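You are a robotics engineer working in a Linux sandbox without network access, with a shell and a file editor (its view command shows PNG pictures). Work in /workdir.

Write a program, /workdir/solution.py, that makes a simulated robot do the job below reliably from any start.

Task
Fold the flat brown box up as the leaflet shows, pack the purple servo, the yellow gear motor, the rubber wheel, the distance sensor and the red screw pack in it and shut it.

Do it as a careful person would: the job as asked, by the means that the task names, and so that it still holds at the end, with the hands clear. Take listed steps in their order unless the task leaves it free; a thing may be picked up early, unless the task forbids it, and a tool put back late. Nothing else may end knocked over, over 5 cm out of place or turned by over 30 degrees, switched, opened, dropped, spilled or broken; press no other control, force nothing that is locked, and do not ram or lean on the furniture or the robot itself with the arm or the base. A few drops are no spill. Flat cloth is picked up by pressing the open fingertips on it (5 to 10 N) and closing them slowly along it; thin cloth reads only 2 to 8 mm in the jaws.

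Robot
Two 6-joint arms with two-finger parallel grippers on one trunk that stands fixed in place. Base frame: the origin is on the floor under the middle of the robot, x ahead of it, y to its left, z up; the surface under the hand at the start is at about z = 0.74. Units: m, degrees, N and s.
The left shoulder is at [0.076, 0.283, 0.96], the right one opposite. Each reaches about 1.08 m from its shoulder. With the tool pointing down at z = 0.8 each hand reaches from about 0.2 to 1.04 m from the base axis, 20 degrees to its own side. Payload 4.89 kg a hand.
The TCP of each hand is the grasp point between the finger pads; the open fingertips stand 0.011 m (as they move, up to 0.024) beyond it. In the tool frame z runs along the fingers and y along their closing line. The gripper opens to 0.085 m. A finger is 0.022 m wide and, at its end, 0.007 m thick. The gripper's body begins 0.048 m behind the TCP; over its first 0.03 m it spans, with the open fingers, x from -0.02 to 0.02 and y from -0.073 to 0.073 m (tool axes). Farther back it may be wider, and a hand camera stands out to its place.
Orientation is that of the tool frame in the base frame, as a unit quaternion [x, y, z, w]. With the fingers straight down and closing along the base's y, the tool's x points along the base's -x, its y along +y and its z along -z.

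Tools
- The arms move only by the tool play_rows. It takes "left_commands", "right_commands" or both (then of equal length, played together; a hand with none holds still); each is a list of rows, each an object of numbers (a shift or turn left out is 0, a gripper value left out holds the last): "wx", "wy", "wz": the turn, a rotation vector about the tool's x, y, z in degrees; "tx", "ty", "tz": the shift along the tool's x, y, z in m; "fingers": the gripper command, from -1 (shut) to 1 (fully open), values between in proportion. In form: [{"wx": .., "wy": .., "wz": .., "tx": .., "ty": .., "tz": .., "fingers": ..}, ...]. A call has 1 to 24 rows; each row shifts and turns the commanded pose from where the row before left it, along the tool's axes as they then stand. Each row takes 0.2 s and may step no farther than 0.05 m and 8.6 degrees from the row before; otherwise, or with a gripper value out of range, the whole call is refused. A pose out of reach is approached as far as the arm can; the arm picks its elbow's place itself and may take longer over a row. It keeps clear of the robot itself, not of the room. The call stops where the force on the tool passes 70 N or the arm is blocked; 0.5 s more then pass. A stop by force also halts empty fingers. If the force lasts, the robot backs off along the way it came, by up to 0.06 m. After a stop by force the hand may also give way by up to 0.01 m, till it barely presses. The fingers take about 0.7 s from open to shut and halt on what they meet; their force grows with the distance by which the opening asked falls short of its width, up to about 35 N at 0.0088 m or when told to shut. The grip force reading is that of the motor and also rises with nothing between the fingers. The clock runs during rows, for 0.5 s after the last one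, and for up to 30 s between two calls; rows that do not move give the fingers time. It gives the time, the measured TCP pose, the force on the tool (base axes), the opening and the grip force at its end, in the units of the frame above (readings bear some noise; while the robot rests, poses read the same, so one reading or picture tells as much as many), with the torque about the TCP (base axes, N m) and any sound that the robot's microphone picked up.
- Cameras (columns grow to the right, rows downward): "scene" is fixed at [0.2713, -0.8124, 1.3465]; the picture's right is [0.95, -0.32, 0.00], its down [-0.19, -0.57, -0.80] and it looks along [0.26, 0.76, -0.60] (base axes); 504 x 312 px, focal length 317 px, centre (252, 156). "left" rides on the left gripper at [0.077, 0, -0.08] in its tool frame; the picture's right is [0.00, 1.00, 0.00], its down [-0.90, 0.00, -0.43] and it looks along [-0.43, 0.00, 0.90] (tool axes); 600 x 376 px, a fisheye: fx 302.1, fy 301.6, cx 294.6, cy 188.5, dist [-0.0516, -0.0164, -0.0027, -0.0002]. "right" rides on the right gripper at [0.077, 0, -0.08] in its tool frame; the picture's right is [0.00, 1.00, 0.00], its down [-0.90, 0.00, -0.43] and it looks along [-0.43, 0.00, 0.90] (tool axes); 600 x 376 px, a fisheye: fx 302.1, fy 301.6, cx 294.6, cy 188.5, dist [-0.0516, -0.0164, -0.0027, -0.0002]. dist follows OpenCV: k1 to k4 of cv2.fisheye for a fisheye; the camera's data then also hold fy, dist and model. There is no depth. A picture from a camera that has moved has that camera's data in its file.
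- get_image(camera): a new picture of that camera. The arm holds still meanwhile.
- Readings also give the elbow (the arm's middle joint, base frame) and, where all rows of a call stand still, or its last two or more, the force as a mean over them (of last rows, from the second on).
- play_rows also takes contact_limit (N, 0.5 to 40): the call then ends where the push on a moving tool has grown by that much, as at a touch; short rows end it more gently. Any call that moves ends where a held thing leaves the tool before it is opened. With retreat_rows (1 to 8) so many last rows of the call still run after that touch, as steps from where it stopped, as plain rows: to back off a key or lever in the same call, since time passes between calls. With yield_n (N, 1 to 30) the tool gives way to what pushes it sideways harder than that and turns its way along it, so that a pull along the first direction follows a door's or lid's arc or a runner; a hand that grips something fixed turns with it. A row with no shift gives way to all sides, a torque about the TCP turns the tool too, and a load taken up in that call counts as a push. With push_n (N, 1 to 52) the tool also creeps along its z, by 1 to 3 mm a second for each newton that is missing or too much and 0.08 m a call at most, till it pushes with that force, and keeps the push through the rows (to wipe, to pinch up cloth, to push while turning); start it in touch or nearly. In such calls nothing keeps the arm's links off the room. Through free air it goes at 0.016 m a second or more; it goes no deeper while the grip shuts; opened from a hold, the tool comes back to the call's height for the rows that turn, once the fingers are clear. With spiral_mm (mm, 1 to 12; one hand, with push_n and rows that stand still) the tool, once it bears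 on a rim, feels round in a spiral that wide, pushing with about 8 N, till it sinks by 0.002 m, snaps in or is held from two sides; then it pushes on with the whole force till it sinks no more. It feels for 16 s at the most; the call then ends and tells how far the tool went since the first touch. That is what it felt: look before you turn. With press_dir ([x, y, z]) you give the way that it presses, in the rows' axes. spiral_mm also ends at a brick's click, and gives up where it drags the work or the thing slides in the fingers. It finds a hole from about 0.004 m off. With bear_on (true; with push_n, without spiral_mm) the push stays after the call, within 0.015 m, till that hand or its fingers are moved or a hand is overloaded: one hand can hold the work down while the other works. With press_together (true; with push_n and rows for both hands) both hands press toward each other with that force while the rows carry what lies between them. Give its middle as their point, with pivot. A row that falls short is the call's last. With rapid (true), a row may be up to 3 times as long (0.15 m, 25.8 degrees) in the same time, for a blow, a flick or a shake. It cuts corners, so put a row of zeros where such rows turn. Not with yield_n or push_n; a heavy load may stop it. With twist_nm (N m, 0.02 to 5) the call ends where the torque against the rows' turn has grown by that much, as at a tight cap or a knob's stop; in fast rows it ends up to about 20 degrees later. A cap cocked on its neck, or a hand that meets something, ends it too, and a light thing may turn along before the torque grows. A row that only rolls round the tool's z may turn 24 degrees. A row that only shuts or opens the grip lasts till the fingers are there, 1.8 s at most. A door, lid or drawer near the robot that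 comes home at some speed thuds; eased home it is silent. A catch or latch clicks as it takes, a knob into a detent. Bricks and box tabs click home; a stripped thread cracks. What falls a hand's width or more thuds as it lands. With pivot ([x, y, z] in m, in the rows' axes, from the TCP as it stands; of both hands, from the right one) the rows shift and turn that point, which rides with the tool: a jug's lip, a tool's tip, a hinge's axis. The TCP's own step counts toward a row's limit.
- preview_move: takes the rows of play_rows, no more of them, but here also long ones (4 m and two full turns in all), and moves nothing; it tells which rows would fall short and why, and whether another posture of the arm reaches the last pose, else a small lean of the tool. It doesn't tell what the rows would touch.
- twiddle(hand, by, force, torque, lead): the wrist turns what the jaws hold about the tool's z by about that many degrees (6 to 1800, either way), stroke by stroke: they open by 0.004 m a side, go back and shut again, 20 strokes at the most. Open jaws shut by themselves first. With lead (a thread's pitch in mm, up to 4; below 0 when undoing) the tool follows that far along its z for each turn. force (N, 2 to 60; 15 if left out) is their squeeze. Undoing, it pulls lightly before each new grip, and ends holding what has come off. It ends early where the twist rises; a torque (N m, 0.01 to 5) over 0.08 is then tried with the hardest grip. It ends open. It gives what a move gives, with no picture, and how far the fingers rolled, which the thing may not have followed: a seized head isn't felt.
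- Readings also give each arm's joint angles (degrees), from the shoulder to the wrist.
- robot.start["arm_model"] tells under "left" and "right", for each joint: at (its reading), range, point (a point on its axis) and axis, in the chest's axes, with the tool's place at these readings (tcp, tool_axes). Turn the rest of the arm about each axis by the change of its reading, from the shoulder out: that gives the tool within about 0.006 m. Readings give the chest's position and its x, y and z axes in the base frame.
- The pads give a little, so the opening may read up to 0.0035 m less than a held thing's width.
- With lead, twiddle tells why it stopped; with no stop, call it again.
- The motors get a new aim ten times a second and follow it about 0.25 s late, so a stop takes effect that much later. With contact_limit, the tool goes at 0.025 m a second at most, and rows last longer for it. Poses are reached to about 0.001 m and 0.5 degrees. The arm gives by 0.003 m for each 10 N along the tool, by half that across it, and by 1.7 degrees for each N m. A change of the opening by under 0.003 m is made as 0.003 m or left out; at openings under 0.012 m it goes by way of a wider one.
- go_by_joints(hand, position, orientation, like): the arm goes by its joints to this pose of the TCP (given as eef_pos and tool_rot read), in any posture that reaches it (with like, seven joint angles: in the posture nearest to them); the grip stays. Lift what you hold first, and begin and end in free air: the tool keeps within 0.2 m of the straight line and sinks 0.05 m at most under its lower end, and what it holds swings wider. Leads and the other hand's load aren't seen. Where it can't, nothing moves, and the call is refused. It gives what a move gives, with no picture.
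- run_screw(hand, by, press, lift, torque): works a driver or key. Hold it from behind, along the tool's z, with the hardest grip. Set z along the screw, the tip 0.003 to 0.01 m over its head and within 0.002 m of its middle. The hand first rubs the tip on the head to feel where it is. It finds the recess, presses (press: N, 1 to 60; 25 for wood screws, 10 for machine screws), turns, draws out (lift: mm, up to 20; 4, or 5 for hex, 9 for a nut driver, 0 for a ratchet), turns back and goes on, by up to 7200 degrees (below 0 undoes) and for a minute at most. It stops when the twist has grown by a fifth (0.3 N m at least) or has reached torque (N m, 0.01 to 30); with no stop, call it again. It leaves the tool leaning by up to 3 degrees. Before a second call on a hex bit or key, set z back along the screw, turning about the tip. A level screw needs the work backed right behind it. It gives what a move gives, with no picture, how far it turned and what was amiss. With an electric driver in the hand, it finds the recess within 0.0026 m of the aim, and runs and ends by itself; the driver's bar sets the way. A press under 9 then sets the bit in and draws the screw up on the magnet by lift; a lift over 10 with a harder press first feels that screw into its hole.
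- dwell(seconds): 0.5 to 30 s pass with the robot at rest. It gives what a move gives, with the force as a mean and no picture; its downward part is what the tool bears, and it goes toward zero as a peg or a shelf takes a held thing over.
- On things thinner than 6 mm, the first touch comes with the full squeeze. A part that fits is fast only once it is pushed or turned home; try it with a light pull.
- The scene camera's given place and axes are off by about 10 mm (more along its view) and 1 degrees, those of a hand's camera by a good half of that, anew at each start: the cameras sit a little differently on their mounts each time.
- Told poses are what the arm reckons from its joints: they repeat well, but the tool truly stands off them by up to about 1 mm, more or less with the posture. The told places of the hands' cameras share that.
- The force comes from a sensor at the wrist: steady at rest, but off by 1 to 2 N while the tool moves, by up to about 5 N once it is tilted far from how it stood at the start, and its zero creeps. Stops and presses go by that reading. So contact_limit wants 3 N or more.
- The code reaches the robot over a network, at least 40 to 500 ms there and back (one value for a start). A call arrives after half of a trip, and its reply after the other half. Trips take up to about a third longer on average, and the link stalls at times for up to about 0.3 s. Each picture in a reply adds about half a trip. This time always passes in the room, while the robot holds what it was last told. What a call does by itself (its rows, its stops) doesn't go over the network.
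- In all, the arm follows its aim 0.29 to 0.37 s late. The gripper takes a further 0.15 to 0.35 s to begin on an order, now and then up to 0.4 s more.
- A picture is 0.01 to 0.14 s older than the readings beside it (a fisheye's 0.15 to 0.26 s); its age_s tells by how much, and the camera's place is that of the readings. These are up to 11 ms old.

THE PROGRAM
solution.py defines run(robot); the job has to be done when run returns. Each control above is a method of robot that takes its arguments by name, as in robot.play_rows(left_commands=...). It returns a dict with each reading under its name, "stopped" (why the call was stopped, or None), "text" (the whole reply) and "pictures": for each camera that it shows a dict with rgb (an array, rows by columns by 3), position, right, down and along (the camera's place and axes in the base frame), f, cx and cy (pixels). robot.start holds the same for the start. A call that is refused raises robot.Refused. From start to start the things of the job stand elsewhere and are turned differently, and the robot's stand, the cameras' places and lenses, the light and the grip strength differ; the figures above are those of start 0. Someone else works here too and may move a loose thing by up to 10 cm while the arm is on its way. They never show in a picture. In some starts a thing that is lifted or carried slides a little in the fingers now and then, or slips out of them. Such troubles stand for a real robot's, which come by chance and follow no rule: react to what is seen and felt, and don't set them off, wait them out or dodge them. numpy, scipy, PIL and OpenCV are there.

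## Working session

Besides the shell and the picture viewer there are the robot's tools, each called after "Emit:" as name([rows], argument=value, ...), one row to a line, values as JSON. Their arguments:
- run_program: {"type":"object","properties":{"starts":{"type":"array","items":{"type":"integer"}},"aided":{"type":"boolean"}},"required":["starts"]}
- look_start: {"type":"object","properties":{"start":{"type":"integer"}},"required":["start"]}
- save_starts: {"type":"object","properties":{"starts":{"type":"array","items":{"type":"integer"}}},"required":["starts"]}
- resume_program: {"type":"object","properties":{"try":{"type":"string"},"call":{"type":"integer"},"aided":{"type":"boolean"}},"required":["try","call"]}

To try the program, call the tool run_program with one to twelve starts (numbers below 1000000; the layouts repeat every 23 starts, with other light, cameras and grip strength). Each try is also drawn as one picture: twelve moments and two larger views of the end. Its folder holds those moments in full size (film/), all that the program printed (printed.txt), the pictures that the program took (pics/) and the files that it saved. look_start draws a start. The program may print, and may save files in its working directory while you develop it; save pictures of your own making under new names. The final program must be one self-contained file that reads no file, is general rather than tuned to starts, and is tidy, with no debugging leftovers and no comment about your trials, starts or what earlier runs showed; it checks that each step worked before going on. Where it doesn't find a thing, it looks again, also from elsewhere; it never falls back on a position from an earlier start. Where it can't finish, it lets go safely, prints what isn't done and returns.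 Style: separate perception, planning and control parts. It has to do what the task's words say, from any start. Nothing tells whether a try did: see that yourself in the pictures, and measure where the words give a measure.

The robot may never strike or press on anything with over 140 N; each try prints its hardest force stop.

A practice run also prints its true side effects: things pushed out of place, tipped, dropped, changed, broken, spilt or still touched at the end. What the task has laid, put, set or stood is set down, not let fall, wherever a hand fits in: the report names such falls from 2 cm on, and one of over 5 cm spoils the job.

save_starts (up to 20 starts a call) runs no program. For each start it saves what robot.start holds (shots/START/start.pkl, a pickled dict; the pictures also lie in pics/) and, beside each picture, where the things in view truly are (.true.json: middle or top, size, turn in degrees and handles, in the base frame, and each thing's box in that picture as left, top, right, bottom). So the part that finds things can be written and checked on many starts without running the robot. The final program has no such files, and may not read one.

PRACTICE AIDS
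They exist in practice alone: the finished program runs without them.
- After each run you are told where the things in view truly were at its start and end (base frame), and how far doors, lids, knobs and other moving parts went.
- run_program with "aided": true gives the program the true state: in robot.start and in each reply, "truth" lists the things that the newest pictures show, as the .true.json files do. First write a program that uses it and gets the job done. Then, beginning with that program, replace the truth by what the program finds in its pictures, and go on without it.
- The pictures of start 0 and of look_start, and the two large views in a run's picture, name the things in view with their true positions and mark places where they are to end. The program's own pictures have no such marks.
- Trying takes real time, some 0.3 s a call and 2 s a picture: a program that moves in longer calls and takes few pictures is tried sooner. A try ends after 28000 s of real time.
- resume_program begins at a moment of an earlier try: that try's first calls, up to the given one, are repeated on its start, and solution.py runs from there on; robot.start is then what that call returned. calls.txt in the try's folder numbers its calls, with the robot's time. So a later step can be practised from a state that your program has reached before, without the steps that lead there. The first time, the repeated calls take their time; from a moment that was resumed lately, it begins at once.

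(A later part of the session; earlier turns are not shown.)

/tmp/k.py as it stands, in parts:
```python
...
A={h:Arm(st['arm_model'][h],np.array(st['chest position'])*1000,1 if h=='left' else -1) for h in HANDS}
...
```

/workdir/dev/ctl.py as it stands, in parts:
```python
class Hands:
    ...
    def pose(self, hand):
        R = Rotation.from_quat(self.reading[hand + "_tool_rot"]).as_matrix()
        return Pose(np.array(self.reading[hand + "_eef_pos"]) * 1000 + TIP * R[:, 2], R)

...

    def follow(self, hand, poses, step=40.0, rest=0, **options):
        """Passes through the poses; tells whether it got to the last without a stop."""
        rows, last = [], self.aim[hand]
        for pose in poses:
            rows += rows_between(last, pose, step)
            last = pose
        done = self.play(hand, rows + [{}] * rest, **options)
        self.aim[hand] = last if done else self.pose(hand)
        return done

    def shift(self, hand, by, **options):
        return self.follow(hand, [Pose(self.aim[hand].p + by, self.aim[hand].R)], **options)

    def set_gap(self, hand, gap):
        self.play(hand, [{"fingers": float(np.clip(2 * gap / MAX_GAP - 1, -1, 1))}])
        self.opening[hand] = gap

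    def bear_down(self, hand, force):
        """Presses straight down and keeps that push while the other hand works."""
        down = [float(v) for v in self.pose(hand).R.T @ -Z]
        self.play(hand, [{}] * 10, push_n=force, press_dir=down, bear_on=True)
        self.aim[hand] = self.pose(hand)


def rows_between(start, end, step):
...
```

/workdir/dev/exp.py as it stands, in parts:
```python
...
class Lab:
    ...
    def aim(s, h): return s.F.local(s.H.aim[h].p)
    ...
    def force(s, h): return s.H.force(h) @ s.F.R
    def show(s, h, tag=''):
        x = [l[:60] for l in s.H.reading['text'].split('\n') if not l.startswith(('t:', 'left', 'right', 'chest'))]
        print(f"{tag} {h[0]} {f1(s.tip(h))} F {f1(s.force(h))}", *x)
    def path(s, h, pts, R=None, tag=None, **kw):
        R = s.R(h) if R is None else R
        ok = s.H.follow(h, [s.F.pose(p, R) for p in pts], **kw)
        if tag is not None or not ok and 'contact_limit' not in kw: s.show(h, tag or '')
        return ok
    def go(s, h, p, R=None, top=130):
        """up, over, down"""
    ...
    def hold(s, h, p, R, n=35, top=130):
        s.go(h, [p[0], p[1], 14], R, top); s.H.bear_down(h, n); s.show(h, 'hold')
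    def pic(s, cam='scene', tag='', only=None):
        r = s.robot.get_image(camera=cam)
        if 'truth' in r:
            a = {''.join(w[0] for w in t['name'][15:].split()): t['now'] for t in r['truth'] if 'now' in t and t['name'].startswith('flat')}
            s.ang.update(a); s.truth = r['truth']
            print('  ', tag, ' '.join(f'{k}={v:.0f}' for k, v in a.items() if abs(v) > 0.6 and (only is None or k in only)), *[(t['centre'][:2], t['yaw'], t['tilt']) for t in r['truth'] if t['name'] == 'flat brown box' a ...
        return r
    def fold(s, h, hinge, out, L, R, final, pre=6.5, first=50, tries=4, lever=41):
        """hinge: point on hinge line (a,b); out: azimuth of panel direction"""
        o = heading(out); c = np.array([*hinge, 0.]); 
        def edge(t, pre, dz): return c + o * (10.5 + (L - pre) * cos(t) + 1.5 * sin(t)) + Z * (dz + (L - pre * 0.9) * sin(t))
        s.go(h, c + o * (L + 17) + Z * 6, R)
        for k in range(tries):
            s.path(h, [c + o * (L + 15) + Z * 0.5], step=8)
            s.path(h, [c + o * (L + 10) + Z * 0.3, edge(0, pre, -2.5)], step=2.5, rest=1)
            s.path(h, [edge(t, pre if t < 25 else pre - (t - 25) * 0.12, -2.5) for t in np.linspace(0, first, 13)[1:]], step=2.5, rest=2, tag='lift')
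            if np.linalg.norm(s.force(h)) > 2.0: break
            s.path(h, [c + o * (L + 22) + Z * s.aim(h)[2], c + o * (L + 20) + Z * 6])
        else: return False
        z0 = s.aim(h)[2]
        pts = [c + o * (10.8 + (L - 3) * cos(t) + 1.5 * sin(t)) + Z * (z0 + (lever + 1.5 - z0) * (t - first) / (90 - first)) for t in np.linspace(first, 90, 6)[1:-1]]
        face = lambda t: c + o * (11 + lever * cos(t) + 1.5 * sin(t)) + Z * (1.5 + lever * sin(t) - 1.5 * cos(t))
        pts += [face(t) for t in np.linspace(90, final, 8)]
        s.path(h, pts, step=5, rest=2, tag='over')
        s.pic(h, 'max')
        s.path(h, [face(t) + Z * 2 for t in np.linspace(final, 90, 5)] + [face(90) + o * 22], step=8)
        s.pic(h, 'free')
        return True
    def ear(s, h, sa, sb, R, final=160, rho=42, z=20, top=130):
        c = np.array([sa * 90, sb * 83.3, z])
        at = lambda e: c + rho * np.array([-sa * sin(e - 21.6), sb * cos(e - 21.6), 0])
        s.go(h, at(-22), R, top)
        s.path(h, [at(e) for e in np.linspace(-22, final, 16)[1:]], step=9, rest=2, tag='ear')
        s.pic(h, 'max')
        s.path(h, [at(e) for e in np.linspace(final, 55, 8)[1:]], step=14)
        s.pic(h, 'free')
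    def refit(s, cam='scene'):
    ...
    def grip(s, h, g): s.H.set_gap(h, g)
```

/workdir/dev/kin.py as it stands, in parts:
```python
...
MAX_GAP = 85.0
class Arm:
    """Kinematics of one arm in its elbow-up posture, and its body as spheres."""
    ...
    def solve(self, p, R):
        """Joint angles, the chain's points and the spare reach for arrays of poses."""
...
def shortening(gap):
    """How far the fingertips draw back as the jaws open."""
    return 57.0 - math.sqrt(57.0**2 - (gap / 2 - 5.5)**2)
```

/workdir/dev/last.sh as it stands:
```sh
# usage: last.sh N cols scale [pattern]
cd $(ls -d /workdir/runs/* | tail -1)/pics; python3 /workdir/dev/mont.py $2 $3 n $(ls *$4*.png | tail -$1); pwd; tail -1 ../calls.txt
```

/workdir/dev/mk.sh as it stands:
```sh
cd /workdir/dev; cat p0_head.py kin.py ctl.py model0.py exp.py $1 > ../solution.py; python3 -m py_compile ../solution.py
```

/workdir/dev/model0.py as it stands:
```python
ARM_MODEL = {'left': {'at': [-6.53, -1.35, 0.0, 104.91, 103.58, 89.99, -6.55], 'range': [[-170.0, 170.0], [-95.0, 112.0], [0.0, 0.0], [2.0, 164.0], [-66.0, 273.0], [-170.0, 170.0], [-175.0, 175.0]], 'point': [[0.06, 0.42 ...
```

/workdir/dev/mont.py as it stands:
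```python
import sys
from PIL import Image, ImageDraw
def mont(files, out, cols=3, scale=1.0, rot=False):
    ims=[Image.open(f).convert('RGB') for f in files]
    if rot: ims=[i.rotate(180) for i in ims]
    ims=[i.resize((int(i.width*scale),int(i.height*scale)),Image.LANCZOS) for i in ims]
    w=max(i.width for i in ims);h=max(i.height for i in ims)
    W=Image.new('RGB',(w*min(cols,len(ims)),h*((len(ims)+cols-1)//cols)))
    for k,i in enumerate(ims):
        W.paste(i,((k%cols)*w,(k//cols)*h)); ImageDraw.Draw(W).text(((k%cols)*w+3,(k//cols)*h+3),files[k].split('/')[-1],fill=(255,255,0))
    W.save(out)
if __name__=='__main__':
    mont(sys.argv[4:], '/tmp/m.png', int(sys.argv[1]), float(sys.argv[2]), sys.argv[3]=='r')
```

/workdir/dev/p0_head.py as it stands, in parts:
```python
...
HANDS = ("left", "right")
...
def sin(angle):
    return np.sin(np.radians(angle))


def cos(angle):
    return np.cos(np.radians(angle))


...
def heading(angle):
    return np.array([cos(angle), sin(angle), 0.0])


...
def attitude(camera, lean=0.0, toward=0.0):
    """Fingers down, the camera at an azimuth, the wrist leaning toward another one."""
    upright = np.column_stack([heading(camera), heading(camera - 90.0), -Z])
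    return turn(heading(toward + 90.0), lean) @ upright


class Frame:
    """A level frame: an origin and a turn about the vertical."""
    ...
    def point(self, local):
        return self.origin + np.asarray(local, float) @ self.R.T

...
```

```bash
cd /workdir/dev
tail -22 ../runs/014_start0/printed.txt
python3 - <<'EOF'
import re
s=open('exp.py').read()
s=s.replace("def fold(s, h, hinge, out, L, R, final, pre=6.5, first=50, tries=4, lever=41):","def fold(s, h, hinge, out, L, R, final, pre=6.5, first=50, tries=4, lever=41, n=13, step=2.5):")
s=s.replace("for t in np.linspace(0, first, 13)[1:]], step=2.5, rest=2, tag='lift')","for t in np.linspace(0, first, n)[1:]], step=step, rest=2, tag='lift')")
open('exp.py','w').write(s)
EOF
cat > e9.py <<'EOF'
def run(robot):
    s = Lab(robot); h = 'left'
    for k in HANDS: s.H.set_gap(k, 0)
    s.hold('right', (-45, -25), attitude(270, 22, 235), 45)
    s.fold(h, (86.5, -10), 0, 53.5, attitude(0), 163, n=6, step=20)
    s.go(h, [60, 160, 130], attitude(90))
    s.hold('right', (30, -30), attitude(270, 22, 290), 45)
    s.fold(h, (-86.5, -10), 180, 53.5, attitude(180), 163, n=6, step=20)
    s.go(h, [-60, 160, 130], attitude(90))
    s.hold('right', (0, -45), attitude(270, 22, 270), 45)
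    s.refit()
    s.ear(h, -1, 1, attitude(90, 10, 90), final=140, z=14)
    s.ear(h, 1, 1, attitude(90, 10, 90), final=140, z=14)
    s.pic()
EOF
sed -i 's/s.path(h, \[at(e) for e in np.linspace(-22, final, 16)/s.path(h, [at(e) for e in np.linspace(-35, final, 16)/; s/s.go(h, at(-22), R, top)/s.go(h, at(-35), R, top)/' exp.py
sh mk.sh e9.py
```

```text
frame 426.6,-108.6,-8.3 5
pre l 0.3,208.3,0.2 F -1.3,18.1,9.4
lift l -0.0,173.1,71.7 F -1.3,3.3,0.6
    iw=14 wt=30 fw=22 ls=69 rs=66 lfe=76
up l -0.3,94.9,97.3 F 0.2,1.8,1.1
    iw=9 wt=35 fw=71 lfe=81 rfe=81 ls=68 rs=66
roll l -0.6,73.9,92.4 F 0.1,1.2,2.0
    iw=9 wt=34 fw=85 rfe=94 lfe=93 ls=68
roll l -0.5,58.1,78.5 F -1.0,0.6,4.9
    iw=11 wt=38 fw=98 rfe=116 lfe=116 ls=70 rs=69
roll l -0.1,51.6,65.5 F -4.7,1.6,23.3
    iw=26 wt=43 fw=99 lfe=129 rfe=130 ls=74 rs=73
    iw=26 wt=43 fw=99 lfe=129 rfe=130 ls=74 rs=73
    iw=26 wt=43 fw=99 lfe=129 rfe=130 ls=74 rs=73
```

Emit:
run_program(starts=[0], aided=true)

```text
start 0: the program ran to its end; ended at 91 s after 41 calls; force stops 2, the hardest at 70 N; side effects: spares is still touched; picture: runs/016_start0/film.png
truly, at the start (base frame, m): flat brown box middle [0.423, -0.108, 0.741], turned 172.0 degrees; purple servo middle [0.495, 0.162, 0.75], turned 114.0 degrees; flat brown box inside top [0.423, -0.11, 0.743], turned 172.0 degrees; yellow gear motor middle [0.727, 0.214, 0.749], turned 131.0 degrees; rubber wheel middle [0.597, 0.21, 0.749], turned 67.0 degrees; distance sensor middle [0.707, 0.032, 0.749], turned -121.0 degrees; red screw pack middle [0.629, -0.004, 0.749], turned 67.0 degrees; box leaflet middle [0.817, -0.257, 0.873], turned -87.0 degrees; flat brown box left back ear middle [0.519, -0.235, 0.741], turned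 to 0.0 degrees (shut 90.0, open 0.0); flat brown box left side middle [0.535, -0.124, 0.741], turned to -0.0 degrees (shut 90.0, open 0.0); flat brown box left lid wing middle [0.494, -0.345, 0.741], turned to 0.0 degrees (shut 90.0, open 0.0); flat brown box left front ear middle [0.551, -0.013, 0.741], turned to -0.0 degrees (shut 90.0, open 0.0); flat brown box back wall middle [0.407, -0.221, 0.741], turned to -0.0 degrees (shut 90.0, open 0.0); flat brown box lid middle [0.392, -0.327, 0.741], turned to 0.0 degrees (shut 90.0, open 0.0); flat brown box inner wall middle [0.447, 0.063, 0.741], turned to -0.0 degrees (shut 90.0, open 0.0); flat brown box lid flap middle [0.378, -0.43, 0.741], turned to 0.0 degrees (shut 90.0, open 0.0)
truly, at the end (base frame, m): flat brown box middle [0.426, -0.109, 0.741], turned 172.0 degrees; purple servo middle [0.495, 0.162, 0.75], turned 114.0 degrees; yellow gear motor middle [0.727, 0.214, 0.749], turned 131.0 degrees; distance sensor middle [0.707, 0.032, 0.749], turned -121.0 degrees; red screw pack middle [0.629, -0.004, 0.749], turned 67.0 degrees; flat brown box left front ear middle [0.502, -0.028, 0.773], turned to 75.3 degrees (shut 90.0, open 0.0); flat brown box back wall middle [0.41, -0.222, 0.742], turned to 0.4 degrees (shut 90.0, open 0.0); flat brown box front wall middle [0.442, 0.003, 0.742], turned to 0.1 degrees (shut 90.0, open 0.0); flat brown box wall top middle [0.446, 0.032, 0.742], turned to 0.0 degrees (shut 90.0, open 0.0); flat brown box inner wall middle [0.45, 0.062, 0.742], turned to -0.0 degrees (shut 90.0, open 0.0); flat brown box right side middle [0.336, -0.097, 0.768], turned to 80.7 degrees (shut 90.0, open 0.0); flat brown box left side middle [0.517, -0.122, 0.768], turned to 79.3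 degrees (shut 90.0, open 0.0); flat brown box right back ear middle [0.307, -0.203, 0.765], turned to -28.2 degrees (shut 90.0, open 0.0); flat brown box left back ear middle [0.513, -0.233, 0.765], turned to -24.2 degrees (shut 90.0, open 0.0); flat brown box right front ear middle [0.376, -0.009, 0.772], turned to 71.0 degrees (shut 90.0, open 0.0); flat brown box lid middle [0.395, -0.329, 0.742], turned to -0.4 degrees (shut 90.0, open 0.0)
truly, parts that move: flat brown box left back ear turns from 90 (shut) to 0 (open) degrees: 0 at the start, -48.1 to 0.1 on the way, -24.2 at the end; flat brown box left side turns from 90 (shut) to 0 (open) degrees: -0 at the start, -0 to 152.5 on the way, 79.3 at the end; flat brown box left lid wing turns from 90 (shut) to 0 (open) degrees: 0 at the start, 0 to 0 on the way, 0 at the end; flat brown box left front ear turns from 90 (shut) to 0 (open) degrees: -0 at the start, -48.2 to 139.9 on the way, 75.3 at the end; flat brown box back wall turns from 90 (shut) to 0 (open) degrees: -0 at the start, -0 to 0.4 on the way, 0.4 at the end; flat brown box lid turns from 90 (shut) to 0 (open) degrees: 0 at the start, -0.4 to 0 on the way, -0.4 at the end; flat brown box inner wall turns from 90 (shut) to 0 (open) degrees: -0 at the start, -0 to -0 on the way, -0 at the end; flat brown box lid flap turns from 90 (shut) to 0 (open) degrees: 0 at the start, 0 to 0 on the way, 0 at the end
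hold r -45.4,-25.6,5.8 F -5.5,-1.8,45.8
lift l 133.5,-9.8,39.9 F 10.0,0.6,4.0
over l 60.7,-10.4,22.3 F 3.7,1.4,13.3
   max ls=152 lbe=-48 lfe=-48
   free ls=81 lbe=-24 lfe=-24
GO STOPPED r 30.5,-29.7,6.8 F -1.7,-2.7,5.3 stops so far: 1, the hardest at 70 N stopped in row 11 (right hand): the force on the tool passed
GO OFF 30.0,-30.0,14.0 r 30.5,-29.7,6.8 F -1.7,-2.7,5.3 stops so far: 1, the hardest at 70 N stopped in row 11 (right hand): the force on the tool passed
hold r 30.6,-29.8,5.9 F -8.9,-1.8,44.7 stops so far: 1, the hardest at 70 N
lift l -134.5,-9.9,35.6 F -9.4,1.9,1.8 stops so far: 1, the hardest at 70 N
over l -59.4,-10.4,18.8 F -4.8,1.7,9.9 stops so far: 1, the hardest at 70 N
   max rs=156 ls=81 rbe=-60 lbe=-24 rfe=-61 lfe=-24
   free rs=82 ls=81 lbe=-24 rbe=-28 rfe=-28 lfe=-24
GO STOPPED r 0.2,-44.1,6.9 F -1.4,-2.0,4.4 stops so far: 2, the hardest at 70 N stopped in row 9 (right hand): the force on the tool passed 
GO OFF 0.0,-45.0,14.0 r 0.2,-44.1,6.9 F -1.4,-2.0,4.4 stops so far: 2, the hardest at 70 N stopped in row 9 (right hand): the force on the tool passed 
hold r 0.3,-44.2,6.1 F -7.2,-1.4,44.6 stops so far: 2, the hardest at 70 N
frame 425.8,-109.4,-8.1 5
ear l -52.3,63.4,13.6 F 0.3,1.2,0.1 stops so far: 2, the hardest at 70 N
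   max rfe=137 rs=81 ls=81 rbe=-28 lbe=-24
   free rfe=71 ls=81 rbe=-28 lbe=-24 lfe=-24
ear l 54.2,62.7,14.0 F -1.4,1.3,0.8 stops so far: 2, the hardest at 70 N
   max lfe=140 ls=80 rs=81 rbe=-28 lbe=-24 rfe=71
   free lfe=75 rs=81 ls=79 rbe=-28 lbe=-24
    lfe=75 rs=81 ls=79 rbe=-28 lbe=-24
```

```bash
cd /workdir/dev; tail -6 ../runs/016_start0/calls.txt | cut -c1-150
python3 - <<'EOF'
s=open('exp.py').read()
s=s.replace("""        s.go(h, [p[0], p[1], 14], R, top); s.H.bear_down(h, n); s.show(h, 'hold')""","""        s.free(h); s.go(h, [p[0], p[1], 14], R, top); s.H.bear_down(h, n); s.show(h, 'hold')
    def free(s, h):
        if s.force(h)[2] > 10: s.H.shift(h, Z * 25, rest=1); s.H.aim[h] = s.H.pose(h)""")
s=s.replace("if not l.startswith(('t:', 'left', 'right', 'chest'))","if not l.startswith(('t:', 'left', 'right', 'chest', 'stops so'))")
s+='''    def lift(s, h, hinge, out, L, R, pre=6.5, first=50, n=6, tries=4, need=2.0, sag=0.9):
        o = heading(out); c = np.array([*hinge, 0.])
        def edge(t, pre, dz): return c + o * (10.5 + (L - pre) * cos(t) + 1.5 * sin(t)) + Z * (dz + (L - pre * sag) * sin(t))
        s.go(h, c + o * (L + 17) + Z * 6, R)
        for k in range(tries):
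            s.path(h, [c + o * (L + 15) + Z * 0.5], step=8)
            s.path(h, [c + o * (L + 10) + Z * 0.3, edge(0, pre, -2.5)], step=2.5, rest=1)
            s.path(h, [edge(t, pre if t < 25 else pre - (t - 25) * 0.12, -2.5) for t in np.linspace(0, first, n)[1:]], step=30, rest=2, tag='lift')
            if np.linalg.norm(s.force(h)) > need: return True
            s.path(h, [c + o * (L + 22) + Z * s.aim(h)[2], c + o * (L + 20) + Z * 6])
        return False
'''
open('exp.py','w').write(s)
EOF
cat > e10.py <<'EOF'
def run(robot):
    s = Lab(robot); h = 'left'
    s.path(h, [s.aim(h) * [1, 1, 0] + Z * 130]); s.refit()
    R = attitude(90); L = 109.5
    s.lift(h, (0, 86.5), 90, L, R, pre=4.5, first=45, need=1.5)
    s.pic(h)
    s.path(h, [[0, 165, 60], [0, 140, 50], [0, 120, 44], [0, 99.5, 40]], step=8, rest=2, tag='up'); s.pic(h); s.pic('right')
    s.path(h, [[0, 170, 40], [0, 200, 60], [0, 200, 130]], step=20); s.pic(h)
EOF
sh mk.sh e10.py
```

```text
36 83.8 s play_rows
37 88.8 s play_rows
38 88.8 s get_image
39 91.0 s play_rows
40 91.1 s get_image
41 91.2 s get_image
```

Emit:
resume_program(try="016_start0", call=39, aided=true)

```text
start 0: the program ran to its end; ended at 107 s after 12 calls; force stops 2, the hardest at 70 N; side effects: spares is still touched; picture: runs/017_start0/film.png
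truly, at the start (base frame, m): flat brown box middle [0.423, -0.108, 0.741], turned 172.0 degrees; purple servo middle [0.495, 0.162, 0.75], turned 114.0 degrees; flat brown box inside top [0.423, -0.11, 0.743], turned 172.0 degrees; yellow gear motor middle [0.727, 0.214, 0.749], turned 131.0 degrees; rubber wheel middle [0.597, 0.21, 0.749], turned 67.0 degrees; distance sensor middle [0.707, 0.032, 0.749], turned -121.0 degrees; red screw pack middle [0.629, -0.004, 0.749], turned 67.0 degrees; box leaflet middle [0.817, -0.257, 0.873], turned -87.0 degrees; flat brown box left back ear middle [0.519, -0.235, 0.741], turned to 0.0 degrees (shut 90.0, open 0.0); flat brown box left side middle [0.535, -0.124, 0.741], turned to -0.0 degrees (shut 90.0, open 0.0); flat brown box left lid wing middle [0.494, -0.345, 0.741], turned to 0.0 degrees (shut 90.0, open 0.0); flat brown box left front ear middle [0.551, -0.013, 0.741], turned to -0.0 degrees (shut 90.0, open 0.0); flat brown box back wall middle [0.407, -0.221, 0.741], turned to -0.0 degrees (shut 90.0, open 0.0); flat brown box lid middle [0.392, -0.327, 0.741], turned to 0.0 degrees (shut 90.0, open 0.0); flat brown box inner wall middle [0.447, 0.063, 0.741], turned to -0.0 degrees (shut 90.0, open 0.0); flat brown box lid flap middle [0.378, -0.43, 0.741], turned to 0.0 degrees (shut 90.0, open 0.0)
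truly, at the end (base frame, m): flat brown box middle [0.426, -0.11, 0.741], turned 172.0 degrees; purple servo middle [0.495, 0.162, 0.75], turned 114.0 degrees; yellow gear motor middle [0.727, 0.214, 0.749], turned 131.0 degrees; rubber wheel middle [0.597, 0.21, 0.749], turned 67.0 degrees; distance sensor middle [0.707, 0.032, 0.749], turned -121.0 degrees; red screw pack middle [0.629, -0.004, 0.749], turned 67.0 degrees; flat brown box back wall middle [0.411, -0.222, 0.742], turned to 0.5 degrees (shut 90.0, open 0.0); flat brown box right side middle [0.337, -0.097, 0.768], turned to 81.2 degrees (shut 90.0, open 0.0); flat brown box left side middle [0.517, -0.122, 0.768], turned to 79.5 degrees (shut 90.0, open 0.0); flat brown box right back ear middle [0.308, -0.203, 0.765], turned to -28.2 degrees (shut 90.0, open 0.0); flat brown box left back ear middle [0.513, -0.233, 0.765], turned to -24.1 degrees (shut 90.0, open 0.0); flat brown box inner wall middle [0.447, 0.035, 0.78], turned to 1.4 degrees (shut 90.0, open 0.0); flat brown box wall top middle [0.446, 0.029, 0.752], turned to 68.7 degrees (shut 90.0, open 0.0); flat brown box right front ear middle [0.377, -0.009, 0.772], turned to 71.0 degrees (shut 90.0, open 0.0); flat brown box left front ear middle [0.502, -0.029, 0.773], turned to 75.3 degrees (shut 90.0, open 0.0); flat brown box front wall middle [0.442, 0.002, 0.745], turned to 7.3 degrees (shut 90.0, open 0.0)
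truly, parts that move: flat brown box left back ear turns from 90 (shut) to 0 (open) degrees: 0 at the start, -48.1 to 0.1 on the way, -24.1 at the end; flat brown box left side turns from 90 (shut) to 0 (open) degrees: -0 at the start, -0 to 152.5 on the way, 79.5 at the end; flat brown box left lid wing turns from 90 (shut) to 0 (open) degrees: 0 at the start, 0 to 0 on the way, 0 at the end; flat brown box left front ear turns from 90 (shut) to 0 (open) degrees: -0 at the start, -48.2 to 139.9 on the way, 75.3 at the end; flat brown box back wall turns from 90 (shut) to 0 (open) degrees: -0 at the start, -0 to 0.5 on the way, 0.5 at the end; flat brown box lid turns from 90 (shut) to 0 (open) degrees: 0 at the start, -0.1 to 0 on the way, -0.1 at the end; flat brown box inner wall turns from 90 (shut) to 0 (open) degrees: -0 at the start, -0 to 13.2 on the way, 1.4 at the end; flat brown box lid flap turns from 90 (shut) to 0 (open) degrees: 0 at the start, 0 to 0 on the way, 0 at the end
frame 426.0,-109.2,-8.0 5
lift l -1.1,174.5,74.0 F -0.7,3.1,0.5
    iw=13 wt=22 rs=81 fw=26 ls=79 rbe=-28 lbe=-24 rfe=71
up l -0.6,99.1,40.5 F -0.3,2.4,1.2
    iw=8 fw=16 wt=132 rfe=96 lfe=96 rs=82 ls=80 rbe=-28
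    iw=8 fw=16 wt=132 rfe=96 lfe=96 rs=82 ls=80 rbe=-28 lbe=-24
    rs=81 ls=80 rbe=-28 lbe=-24 iw=1 wt=69 rfe=71 lfe=75 fw=7
```

```bash
cd /workdir/dev; tail -3 ../runs/017_start0/calls.txt; python3 - <<'EOF'
s=open('ctl.py').read()
s=s.replace('''    def follow(self, hand, poses, step=40.0, rest=0, **options):
        """Passes through the poses; tells whether it got to the last without a stop."""
        rows, last = [], self.aim[hand]
        for pose in poses:
            rows += rows_between(last, pose, step)
            last = pose
''','''    def follow(self, hand, poses, step=40.0, rest=0, gaps=None, **options):
        """Passes through the poses; tells whether it got to the last without a stop."""
        rows, last = [], self.aim[hand]
        for k, pose in enumerate(poses):
            leg = rows_between(last, pose, step)
            if gaps is not None and gaps[k] != self.opening[hand]:
                for row, gap in zip(leg, np.linspace(self.opening[hand], gaps[k], len(leg) + 1)[1:]):
                    row["fingers"] = float(2 * gap / MAX_GAP - 1)
                self.opening[hand] = gaps[k]
            rows += leg
            last = pose
''')
open('ctl.py','w').write(s)
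s=open('exp.py').read()
s+='''    def strad(s, h, states, cam=180, a=0, tag=None, first=False, **kw):
        P = []
        for b, z, g, lam in states:
            u = np.array([0, -cos(lam), sin(lam)]); f = np.array([0, -sin(lam), -cos(lam)])
            P.append((np.array([a, b, z]) + u * g / 2 + f * shortening(g), attitude(cam, lam, 90)))
        if first: return s.go(h, *P[0], top=170)
        s.H.follow(h, [s.F.pose(*p) for p in P], gaps=[q[2] for q in states], **kw)
        s.show(h, f'{tag} gap {s.H.gap(h):.1f} {s.H.reading[h + "_grasp_force"]:.0f}N')
'''
open('exp.py','w').write(s)
EOF
cat > e11.py <<'EOF'
def run(robot):
    s = Lab(robot); h = 'left'
    s.refit(); K = ('fw', 'wt', 'iw', 'ls', 'rs', 'lfe', 'rfe')
    s.fold(h, (0, 86.5), 90, 55, attitude(90), 92, pre=3, n=6, step=20)
    s.path(h, [[0, 170, 42], [0, 190, 130]], step=20); s.pic(h, 'open', K)
    s.grip(h, 85)
    s.strad(h, [(165, 28, 85, 35)], first=True)
    for st in ([(125, 30, 85, 35), (105, 38, 85, 35), (88.5, 40, 85, 35)], [(88.5, 40, g, 35) for g in (78, 71, 64, 57, 50)], [(88.5, 38, 47, 25)], [(88.5, 34, 44, 15)],
               [(88.5, 26, 40, 5)], [(88.5, 18, g, 0) for g in (35, 30, 25, 20)], [(88.5, 16, 14, 0)]):
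        s.strad(h, st, step=6, rest=2, tag='s'); s.pic('right', '', K)
    s.grip(h, 0); s.show(h, f'shut {s.H.gap(h):.1f}'); s.pic('right', '', K)
    s.grip(h, 30); s.path(h, [s.aim(h) + Z * 110]); s.pic(h, 'end')
EOF
sh mk.sh e11.py
```

```text
49 103.8 s get_image
50 106.5 s play_rows
51 106.6 s get_image
```

Emit:
resume_program(try="017_start0", call=50, aided=true)

```text
start 0: the program ran to its end; ended at 161 s after 41 calls; force stops 1, the hardest at 70 N; side effects: spares is still touched; picture: runs/018_start0/film.png
truly, at the start (base frame, m): flat brown box middle [0.423, -0.108, 0.741], turned 172.0 degrees; purple servo middle [0.495, 0.162, 0.75], turned 114.0 degrees; flat brown box inside top [0.423, -0.11, 0.743], turned 172.0 degrees; yellow gear motor middle [0.727, 0.214, 0.749], turned 131.0 degrees; rubber wheel middle [0.597, 0.21, 0.749], turned 67.0 degrees; distance sensor middle [0.707, 0.032, 0.749], turned -121.0 degrees; red screw pack middle [0.629, -0.004, 0.749], turned 67.0 degrees; box leaflet middle [0.817, -0.257, 0.873], turned -87.0 degrees; flat brown box left back ear middle [0.519, -0.235, 0.741], turned to 0.0 degrees (shut 90.0, open 0.0); flat brown box left side middle [0.535, -0.124, 0.741], turned to -0.0 degrees (shut 90.0, open 0.0); flat brown box left lid wing middle [0.494, -0.345, 0.741], turned to 0.0 degrees (shut 90.0, open 0.0); flat brown box left front ear middle [0.551, -0.013, 0.741], turned to -0.0 degrees (shut 90.0, open 0.0); flat brown box back wall middle [0.407, -0.221, 0.741], turned to -0.0 degrees (shut 90.0, open 0.0); flat brown box lid middle [0.392, -0.327, 0.741], turned to 0.0 degrees (shut 90.0, open 0.0); flat brown box inner wall middle [0.447, 0.063,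 0.741], turned to -0.0 degrees (shut 90.0, open 0.0); flat brown box lid flap middle [0.378, -0.43, 0.741], turned to 0.0 degrees (shut 90.0, open 0.0)
truly, at the end (base frame, m): flat brown box middle [0.426, -0.118, 0.741], turned 172.0 degrees; purple servo middle [0.495, 0.162, 0.75], turned 114.0 degrees; flat brown box inside top [0.425, -0.119, 0.743], turned 172.0 degrees; yellow gear motor middle [0.727, 0.214, 0.749], turned 131.0 degrees; rubber wheel middle [0.597, 0.21, 0.749], turned 67.0 degrees; distance sensor middle [0.707, 0.032, 0.749], turned -121.0 degrees; red screw pack middle [0.629, -0.004, 0.749], turned 67.0 degrees; flat brown box back wall middle [0.41, -0.23, 0.741], turned to 0.0 degrees (shut 90.0, open 0.0); flat brown box right side middle [0.336, -0.105, 0.768], turned to 81.1 degrees (shut 90.0, open 0.0); flat brown box left side middle [0.516, -0.13, 0.768], turned to 79.5 degrees (shut 90.0, open 0.0); flat brown box right back ear middle [0.307, -0.211, 0.766], turned to -28.1 degrees (shut 90.0, open 0.0); flat brown box left back ear middle [0.513, -0.241, 0.765], turned to -24.1 degrees (shut 90.0, open 0.0); flat brown box left front ear middle [0.501, -0.036, 0.773], turned to 75.0 degrees (shut 90.0, open 0.0); flat brown box right front ear middle [0.376, -0.017, 0.772], turned to 70.7 degrees (shut 90.0, open 0.0); flat brown box front wall middle [0.441, -0.005, 0.744], turned to 4.4 degrees (shut 90.0, open 0.0); flat brown box wall top middle [0.445, 0.024, 0.747], turned to 19.5 degrees (shut 90.0, open 0.0)
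truly, parts that move: flat brown box left back ear turns from 90 (shut) to 0 (open) degrees: 0 at the start, -24.2 to 0 on the way, -24.1 at the end; flat brown box left side turns from 90 (shut) to 0 (open) degrees: -0 at the start, -0 to 79.6 on the way, 79.5 at the end; flat brown box left lid wing turns from 90 (shut) to 0 (open) degrees: 0 at the start, 0 to 0 on the way, 0 at the end; flat brown box left front ear turns from 90 (shut) to 0 (open) degrees: -0 at the start, -0 to 95.8 on the way, 75 at the end; flat brown box back wall turns from 90 (shut) to 0 (open) degrees: -0 at the start, -0 to 0.5 on the way, 0 at the end; flat brown box lid turns from 90 (shut) to 0 (open) degrees: 0 at the start, -0.4 to 0 on the way, -0.4 at the end; flat brown box inner wall turns from 90 (shut) to 0 (open) degrees: -0 at the start, -2.5 to 13.2 on the way, -1.5 at the end; flat brown box lid flap turns from 90 (shut) to 0 (open) degrees: 0 at the start, 0 to 0 on the way, 0 at the end
frame 426.3,-109.8,-8.1 4
GO STOPPED l 0.1,158.2,57.0 F -1.0,0.9,1.5 stopped in row 7 (left hand): the force on the tool passed i
GO OFF 0.0,158.5,6.0 l 0.1,158.2,57.0 F -1.0,0.9,1.5 stopped in row 7 (left hand): the force on the tool passed i
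lift l -0.2,133.3,39.5 F -0.4,-0.1,-0.6
lift l 0.2,133.0,39.6 F -0.4,0.1,-0.3
lift l 0.2,133.0,39.2 F -0.3,0.1,-0.3
lift l -0.4,132.8,39.0 F -0.5,0.0,-0.2
   open rs=81 ls=80 iw=-2 rfe=71 lfe=75 wt=19 fw=4
s gap 85.3 0N l 0.3,46.0,53.0 F -1.1,3.0,0.4
    lfe=75 rfe=71 fw=4 rs=81 wt=19 ls=80 iw=-2
s gap 50.3 0N l 0.6,66.3,50.8 F -0.7,2.4,0.4
    fw=4 lfe=75 rfe=71 wt=20 iw=-2 rs=81 ls=80
s gap 47.3 0N l 0.6,66.0,45.2 F -0.8,1.6,0.2
    fw=4 lfe=75 rfe=71 wt=20 iw=-2 rs=81 ls=80
s gap 44.5 0N l 0.4,66.7,37.2 F -0.5,1.3,-0.2
    fw=4 lfe=75 rfe=71 wt=20 iw=-2 rs=81 ls=80
s gap 40.5 0N l 0.2,68.7,25.8 F -0.5,0.2,0.1
    fw=4 lfe=75 rfe=71 wt=20 iw=-2 rs=81 ls=80
s gap 20.4 0N l 0.8,78.0,18.0 F -0.3,-0.1,-0.3
    fw=4 lfe=75 rfe=71 wt=20 iw=-2 rs=81 ls=80
s gap 14.3 0N l 0.4,81.2,15.9 F -0.1,-0.2,0.0
    fw=4 wt=20 lfe=75 rfe=71 iw=-2 rs=81 ls=80
shut 0.0 l 0.4,81.2,15.9 F -0.4,-0.3,0.1
    fw=4 wt=20 lfe=75 rfe=71 iw=-2 rs=81 ls=80
   end rs=81 ls=80 rbe=-28 lbe=-24 lfe=75 rfe=71 fw=4 wt=20
```

```bash
cd /workdir/dev; python3 - <<'EOF'
s=open('e11.py').read()
s=s.replace("    s.fold(h, (0, 86.5)","    s.go(h, [0, 205, 6], attitude(90)); s.path(h, [[0, 160, 6]], step=10)\n    s.fold(h, (0, 86.5)")
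open('e11.py','w').write(s)
s=open('exp.py').read()
s=s.replace("""        s.go(h, c + o * (L + 17) + Z * 6, R)
        for k in range(tries):
            s.path(h, [c + o * (L + 15) + Z * 0.5], step=8)
            s.path(h, [c + o * (L + 10) + Z * 0.3, edge(0, pre, -2.5)], step=2.5, rest=1)
            s.path(h, [edge(t, pre if t < 25 else pre - (t - 25) * 0.12, -2.5) for t in np.linspace(0, first, n)[1:]], step=step""","""        if s.aim(h)[2] > 10: s.go(h, c + o * (L + 17) + Z * 6, R)
        for k in range(tries):
            s.path(h, [c + o * (L + 15) + Z * 0.5], step=8)
            s.path(h, [c + o * (L + 10) + Z * 0.3, edge(0, pre, -2.5)], step=2.5, rest=1)
            s.path(h, [edge(t, pre if t < 25 else pre - (t - 25) * 0.12, -2.5) for t in np.linspace(0, first, n)[1:]], step=step""")
open('exp.py','w').write(s)
EOF
sh mk.sh e11.py
```

```text
(no output)
```

Emit:
resume_program(try="017_start0", call=50, aided=true)

```text
start 0: the program ran to its end; ended at 151 s after 33 calls; force stops 0; side effects: spares is still touched; picture: runs/019_start0/film.png
truly, at the start (base frame, m): flat brown box middle [0.423, -0.108, 0.741], turned 172.0 degrees; purple servo middle [0.495, 0.162, 0.75], turned 114.0 degrees; flat brown box inside top [0.423, -0.11, 0.743], turned 172.0 degrees; yellow gear motor middle [0.727, 0.214, 0.749], turned 131.0 degrees; rubber wheel middle [0.597, 0.21, 0.749], turned 67.0 degrees; distance sensor middle [0.707, 0.032, 0.749], turned -121.0 degrees; red screw pack middle [0.629, -0.004, 0.749], turned 67.0 degrees; box leaflet middle [0.817, -0.257, 0.873], turned -87.0 degrees; flat brown box left back ear middle [0.519, -0.235, 0.741], turned to 0.0 degrees (shut 90.0, open 0.0); flat brown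 box left side middle [0.535, -0.124, 0.741], turned to -0.0 degrees (shut 90.0, open 0.0); flat brown box left lid wing middle [0.494, -0.345, 0.741], turned to 0.0 degrees (shut 90.0, open 0.0); flat brown box left front ear middle [0.551, -0.013, 0.741], turned to -0.0 degrees (shut 90.0, open 0.0); flat brown box back wall middle [0.407, -0.221, 0.741], turned to -0.0 degrees (shut 90.0, open 0.0); flat brown box lid middle [0.392, -0.327, 0.741], turned to 0.0 degrees (shut 90.0, open 0.0); flat brown box inner wall middle [0.447, 0.063, 0.741], turned to -0.0 degrees (shut 90.0, open 0.0); flat brown box lid flap middle [0.378, -0.43, 0.741], turned to 0.0 degrees (shut 90.0, open 0.0)
truly, at the end (base frame, m): flat brown box middle [0.427, -0.108, 0.741], turned 172.0 degrees; purple servo middle [0.495, 0.162, 0.75], turned 114.0 degrees; flat brown box inside top [0.427, -0.11, 0.743], turned 172.0 degrees; yellow gear motor middle [0.727, 0.214, 0.749], turned 131.0 degrees; rubber wheel middle [0.597, 0.21, 0.749], turned 67.0 degrees; distance sensor middle [0.707, 0.032, 0.749], turned -121.0 degrees; red screw pack middle [0.629, -0.004, 0.749], turned 67.0 degrees; flat brown box back wall middle [0.412, -0.221, 0.742], turned to 0.6 degrees (shut 90.0, open 0.0); flat brown box wall top middle [0.438, -0.026, 0.795], turned to 79.8 degrees (shut 90.0, open 0.0); flat brown box right side middle [0.34, -0.097, 0.768], turned to 88.7 degrees (shut 90.0, open 0.0); flat brown box left side middle [0.513, -0.12, 0.768], turned to 88.7 degrees (shut 90.0, open 0.0); flat brown box right back ear middle [0.312, -0.203, 0.768], turned to -28.1 degrees (shut 90.0, open 0.0); flat brown box left back ear middle [0.51, -0.231, 0.768], turned to -24.0 degrees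 (shut 90.0, open 0.0); flat brown box inner wall middle [0.438, -0.029, 0.77], turned to 99.3 degrees (shut 90.0, open 0.0); flat brown box front wall middle [0.439, -0.022, 0.768], turned to 89.5 degrees (shut 90.0, open 0.0); flat brown box lid middle [0.397, -0.328, 0.742], turned to -0.6 degrees (shut 90.0, open 0.0)
truly, parts that move: flat brown box left back ear turns from 90 (shut) to 0 (open) degrees: 0 at the start, -24.1 to 0 on the way, -24 at the end; flat brown box left side turns from 90 (shut) to 0 (open) degrees: -0 at the start, -0 to 90.3 on the way, 88.7 at the end; flat brown box left lid wing turns from 90 (shut) to 0 (open) degrees: 0 at the start, 0 to 0 on the way, 0 at the end; flat brown box left front ear turns from 90 (shut) to 0 (open) degrees: -0 at the start, -0 to 102.9 on the way, 89.6 at the end; flat brown box back wall turns from 90 (shut) to 0 (open) degrees: -0 at the start, -0 to 0.6 on the way, 0.6 at the end; flat brown box lid turns from 90 (shut) to 0 (open) degrees: 0 at the start, -0.6 to 0 on the way, -0.6 at the end; flat brown box inner wall turns from 90 (shut) to 0 (open) degrees: -0 at the start, -0 to 110.6 on the way, 99.3 at the end; flat brown box lid flap turns from 90 (shut) to 0 (open) degrees: 0 at the start, 0 to 0 on the way, 0 at the end
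frame 426.2,-109.8,-8.0 5
lift l -1.6,133.7,38.8 F -0.9,3.1,-1.8
over l -1.3,98.5,42.5 F -0.9,4.2,1.4
   max wt=58 fw=91 iw=1 rfe=101 lfe=103 rs=81 ls=80 rbe=-28 lbe=-24
   free wt=58 iw=1 fw=66 rfe=84 lfe=84 rs=81 ls=80 rbe=-28 lbe=-24
   open rs=81 ls=80 iw=1 wt=58 rfe=79 lfe=78 fw=48
s gap 85.3 1N l -1.0,47.1,52.6 F -1.2,6.6,0.2
    iw=1 wt=58 fw=86 rfe=94 lfe=95 rs=81 ls=79
s gap 62.9 30N l -1.0,69.8,50.3 F -0.7,10.7,0.5
    iw=2 wt=77 fw=73 rfe=86 lfe=86 rs=82 ls=82
s gap 60.9 31N l -0.9,68.9,45.4 F -2.4,10.6,3.5
    iw=9 wt=80 fw=74 rfe=88 lfe=89 rs=84 ls=83
s gap 58.8 33N l -0.8,68.6,40.4 F -3.3,7.6,10.8
    iw=11 wt=88 fw=74 rfe=90 lfe=92 rs=87 ls=87
s gap 57.5 29N l -0.7,68.9,32.1 F -2.7,2.2,15.5
    iw=29 wt=83 fw=77 lfe=92 rs=90 ls=90
s gap 20.4 2N l -0.8,80.0,17.9 F -0.3,1.8,0.0 stopped in row 7 (left hand): the held thing left the tool; 
    iw=93 wt=71 fw=89 lfe=90 rs=88 ls=88
s gap 16.3 8N l -0.8,81.7,18.2 F -1.8,3.2,4.7
    iw=94 wt=76 fw=89 lfe=90 rs=88 ls=88
shut 9.2 l -0.6,84.9,18.2 F -3.8,11.3,5.8
    iw=110 wt=70 fw=90 lfe=90 rs=88 ls=88
   end wt=80 rs=89 ls=89 rbe=-28 lbe=-24 iw=99 fw=90 lfe=90
```

```bash
cd /workdir/dev; tail -3 ../runs/019_start0/calls.txt
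cat > e12.py <<'EOF'
def run(robot):
    s = Lab(robot)
    s.refit(); s.grip('left', 0)
    s.free('right'); s.go('right', [0, -200, 130])
    s.hold('left', (0, 25), attitude(90, 20, 90), 35)
    h = 'right'
    s.ear(h, -1, -1, attitude(270, 10, 270), final=160, z=14)
    s.ear(h, 1, -1, attitude(270, 10, 270), final=160, z=14)
    s.go(h, [0, -400, 130], attitude(270))
    s.hold('left', (0, -190), attitude(90, 22, 90), 45)
    s.fold(h, (0, -302.7), 270, 45.3, attitude(270), 180, n=6, step=20, lever=34, pre=5.5)
    s.hold('left', (-25, -205), attitude(90, 22, 120), 45)
    s.fold(h, (82.5, -240), 0, 43.5, attitude(300), 175, n=6, step=20, lever=33, pre=5.5) if 0 else s.fold(h, (82.5, -240), 0, 43.5, attitude(180), 175, n=6, step=20, lever=33, pre=5.5) if 0 else None
    s.pic()
    for cam in (0, 180):
        for p in ([140, -240, 0], [-140, -240, 0]):
            print(cam, p, s.A[h].solve(*s.F.pose(p, attitude(cam)))[0])
EOF
sh mk.sh e12.py
```

```text
81 149.7 s play_rows
82 150.9 s play_rows
83 151.0 s get_image
```

```bash
cd /workdir/dev; python3 - <<'EOF'
s=open('e12.py').read()
i=s.index("    s.hold('left', (-25")
s=s[:i]+'''    s.hold('left', (-10, -170), attitude(90, 25, 90), 45)
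    s.fold(h, (82.5, -245), 0, 43.5, attitude(180), 175, n=6, step=20, lever=33, pre=5.5)
    s.fold(h, (-82.5, -245), 180, 43.5, attitude(180), 175, n=6, step=20, lever=33, pre=5.5)
    s.path(h, [s.aim(h) + Z * 80])
    s.pic()
'''
open('e12.py','w').write(s)
EOF
sh mk.sh e12.py
```

```text
(no output)
```

Emit:
resume_program(try="019_start0", call=82, aided=true)

```text
start 0: the program ran to its end; ended at 278 s after 66 calls; force stops 0; side effects: spares lid is still touched; picture: runs/020_start0/film.png
truly, at the start (base frame, m): flat brown box middle [0.423, -0.108, 0.741], turned 172.0 degrees; purple servo middle [0.495, 0.162, 0.75], turned 114.0 degrees; flat brown box inside top [0.423, -0.11, 0.743], turned 172.0 degrees; yellow gear motor middle [0.727, 0.214, 0.749], turned 131.0 degrees; rubber wheel middle [0.597, 0.21, 0.749], turned 67.0 degrees; distance sensor middle [0.707, 0.032, 0.749], turned -121.0 degrees; red screw pack middle [0.629, -0.004, 0.749], turned 67.0 degrees; box leaflet middle [0.817, -0.257, 0.873], turned -87.0 degrees; flat brown box left back ear middle [0.519, -0.235, 0.741], turned to 0.0 degrees (shut 90.0, open 0.0); flat brown box left side middle [0.535, -0.124, 0.741], turned to -0.0 degrees (shut 90.0, open 0.0); flat brown box left lid wing middle [0.494, -0.345, 0.741], turned to 0.0 degrees (shut 90.0, open 0.0); flat brown box left front ear middle [0.551, -0.013, 0.741], turned to -0.0 degrees (shut 90.0, open 0.0); flat brown box back wall middle [0.407, -0.221, 0.741], turned to -0.0 degrees (shut 90.0, open 0.0); flat brown box lid middle [0.392, -0.327, 0.741], turned to 0.0 degrees (shut 90.0, open 0.0); flat brown box inner wall middle [0.447, 0.063, 0.741], turned to -0.0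 degrees (shut 90.0, open 0.0); flat brown box lid flap middle [0.378, -0.43, 0.741], turned to 0.0 degrees (shut 90.0, open 0.0)
truly, at the end (base frame, m): flat brown box middle [0.43, -0.111, 0.742], turned 172.0 degrees; purple servo middle [0.495, 0.162, 0.75], turned 114.0 degrees; flat brown box inside top [0.43, -0.113, 0.743], turned 172.0 degrees; yellow gear motor middle [0.727, 0.214, 0.749], turned 131.0 degrees; rubber wheel middle [0.597, 0.21, 0.749], turned 67.0 degrees; distance sensor middle [0.707, 0.032, 0.749], turned -121.0 degrees; red screw pack middle [0.629, -0.004, 0.749], turned 67.0 degrees; flat brown box back wall middle [0.414, -0.223, 0.741], turned to -0.2 degrees (shut 90.0, open 0.0); flat brown box lid middle [0.398, -0.33, 0.741], turned to 0.2 degrees (shut 90.0, open 0.0); flat brown box right back ear middle [0.361, -0.187, 0.769], turned to 85.7 degrees (shut 90.0, open 0.0); flat brown box left back ear middle [0.475, -0.204, 0.769], turned to 85.5 degrees (shut 90.0, open 0.0); flat brown box left lid wing middle [0.478, -0.345, 0.762], turned to 92.3 degrees (shut 90.0, open 0.0); flat brown box right lid wing middle [0.296, -0.318, 0.742], turned to 0.6 degrees (shut 90.0, open 0.0); flat brown box lid flap middle [0.386, -0.409, 0.763], turned to 95.1 degrees (shut 90.0, open 0.0); flat brown box right side middle [0.344, -0.098, 0.768], turned to 88.7 degrees (shut 90.0, open 0.0); flat brown box left side middle [0.516, -0.124, 0.768], turned to 88.7 degrees (shut 90.0, open 0.0)
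truly, parts that move: flat brown box left back ear turns from 90 (shut) to 0 (open) degrees: 0 at the start, -24.1 to 163.6 on the way, 85.5 at the end; flat brown box left side turns from 90 (shut) to 0 (open) degrees: -0 at the start, -0 to 90.3 on the way, 88.7 at the end; flat brown box left lid wing turns from 90 (shut) to 0 (open) degrees: 0 at the start, 0 to 169.9 on the way, 92.3 at the end; flat brown box left front ear turns from 90 (shut) to 0 (open) degrees: -0 at the start, -0 to 102.9 on the way, 89.6 at the end; flat brown box back wall turns from 90 (shut) to 0 (open) degrees: -0 at the start, -0.2 to 0.6 on the way, -0.2 at the end; flat brown box lid turns from 90 (shut) to 0 (open) degrees: 0 at the start, -0.5 to 0.2 on the way, 0.2 at the end; flat brown box inner wall turns from 90 (shut) to 0 (open) degrees: -0 at the start, -0 to 110.6 on the way, 98.6 at the end; flat brown box lid flap turns from 90 (shut) to 0 (open) degrees: 0 at the start, 0 to 172 on the way, 95.1 at the end
frame 427.0,-108.4,-7.8 5
hold l -0.4,25.0,6.1 F -8.3,4.7,35.0
ear r -62.3,-52.3,14.4 F 0.4,-0.5,-0.7
   max rbe=164 iw=99 fw=90 wt=80 rs=89 lfe=90 rfe=90 ls=89
   free rbe=86 iw=99 fw=90 wt=80 lfe=90 rfe=90 ls=89 rs=89
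ear r 62.5,-51.9,15.1 F -1.0,-0.7,-0.5
   max lbe=164 iw=99 fw=90 wt=80 ls=89 lfe=90 rfe=90 rs=89
   free lbe=86 iw=99 fw=90 wt=80 lfe=90 rfe=90 ls=89 rs=89
hold l -0.0,-189.6,6.6 F -10.2,9.6,44.4
lift r 1.3,-344.5,34.1 F -0.2,-9.1,5.1
over r 0.4,-279.3,7.2 F -3.0,-1.5,11.6
   max lf=172 lbe=86 rs=89 ls=89 iw=99 wt=80
   free lf=95 lbe=86 rs=89 ls=89 iw=99 wt=80
hold l -9.9,-169.9,7.3 F -9.9,9.1,43.8
lift r 121.2,-244.3,29.6 F -0.5,-0.1,-0.8
lift r 124.2,-244.6,32.3 F 8.0,-1.5,2.1
over r 61.7,-244.3,8.2 F -1.5,-0.5,3.9
   max llw=170 lf=95 rbe=86 lbe=86 rs=89 ls=89 iw=99
   free llw=92 lbe=86 lf=95 rs=89 ls=89 iw=99 wt=80
GO OFF -143.0,-245.0,6.0 r -133.4,-244.2,130.1 F -0.4,-0.3,-0.4
lift r -112.5,-244.4,159.3 F -0.5,0.5,-0.2
lift r -112.3,-243.9,166.6 F -0.8,-0.0,-0.7
lift r -112.2,-243.7,166.5 F -1.1,0.0,-0.3
lift r -111.6,-244.1,166.9 F -0.8,0.1,-0.5
    rbe=86 lbe=86 llw=92 lf=95 rs=89 ls=89 iw=99
```

```bash
cd /workdir/dev; grep -n "" ../runs/020_start0/calls.txt | sed -n '125,140p' | cut -c1-200; sh last.sh 3 3 1.0 ""; python3 - <<'EOF'
exec(open('p0_head.py').read()+open('kin.py').read()+open('model0.py').read())
F=Frame([427,-108.4,740],-7.8)
A=Arm(ARM_MODEL['right'],np.array([0,0,960.]),-1)
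print(A.range)
for p in ([40,-245,130],[-100,-245,130],[-133,-245,130],[-143,-245,130],[-143,-245,6]):
    j,c,s=A.solve(*F.pose(p,attitude(180))); print(p,F.point(p).round(),j.round(),c['knee'].round())
EOF
```

```text
125:125 244.5 s play_rows
126:126 245.4 s play_rows
127:127 245.5 s get_image
128:128 248.6 s play_rows
129:129 248.6 s get_image
130:130 251.6 s play_rows
131:131 252.4 s play_rows
132:132 254.5 s play_rows
133:133 256.6 s play_rows
134:134 257.7 s play_rows
135:135 258.6 s play_rows
136:136 260.7 s play_rows
137:137 262.8 s play_rows
138:138 263.8 s play_rows
139:139 264.7 s play_rows
140:140 266.8 s play_rows
/workdir/runs/020_start0/pics
148 277.4 s get_image
[[-170.  170.]
 [ -95.  112.]
 [   2.  164.]
 [ -66.  273.]
 [-170.  170.]
 [-175.  175.]]
[40, -245, 130] [ 433. -357.  870.] [-11.  -7. 136. 129.  90.  -3.] [ 335. -337. 1136.]
[-100, -245, 130] [ 295. -338.  870.] [-13. -35. 151. 116.  90.  -5.] [ 197. -315. 1136.]
[-133, -245, 130] [ 262. -333.  870.] [-14. -44. 153. 109.  90.  -6.] [ 165. -308. 1136.]
[-143, -245, 130] [ 252. -332.  870.] [-15. -47. 154. 107.  90.  -7.] [ 155. -306. 1136.]
[-143, -245, 6] [ 252. -332.  746.] [-15. -10. 169. 159.  90.  -7.] [ 155. -306. 1012.]
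```

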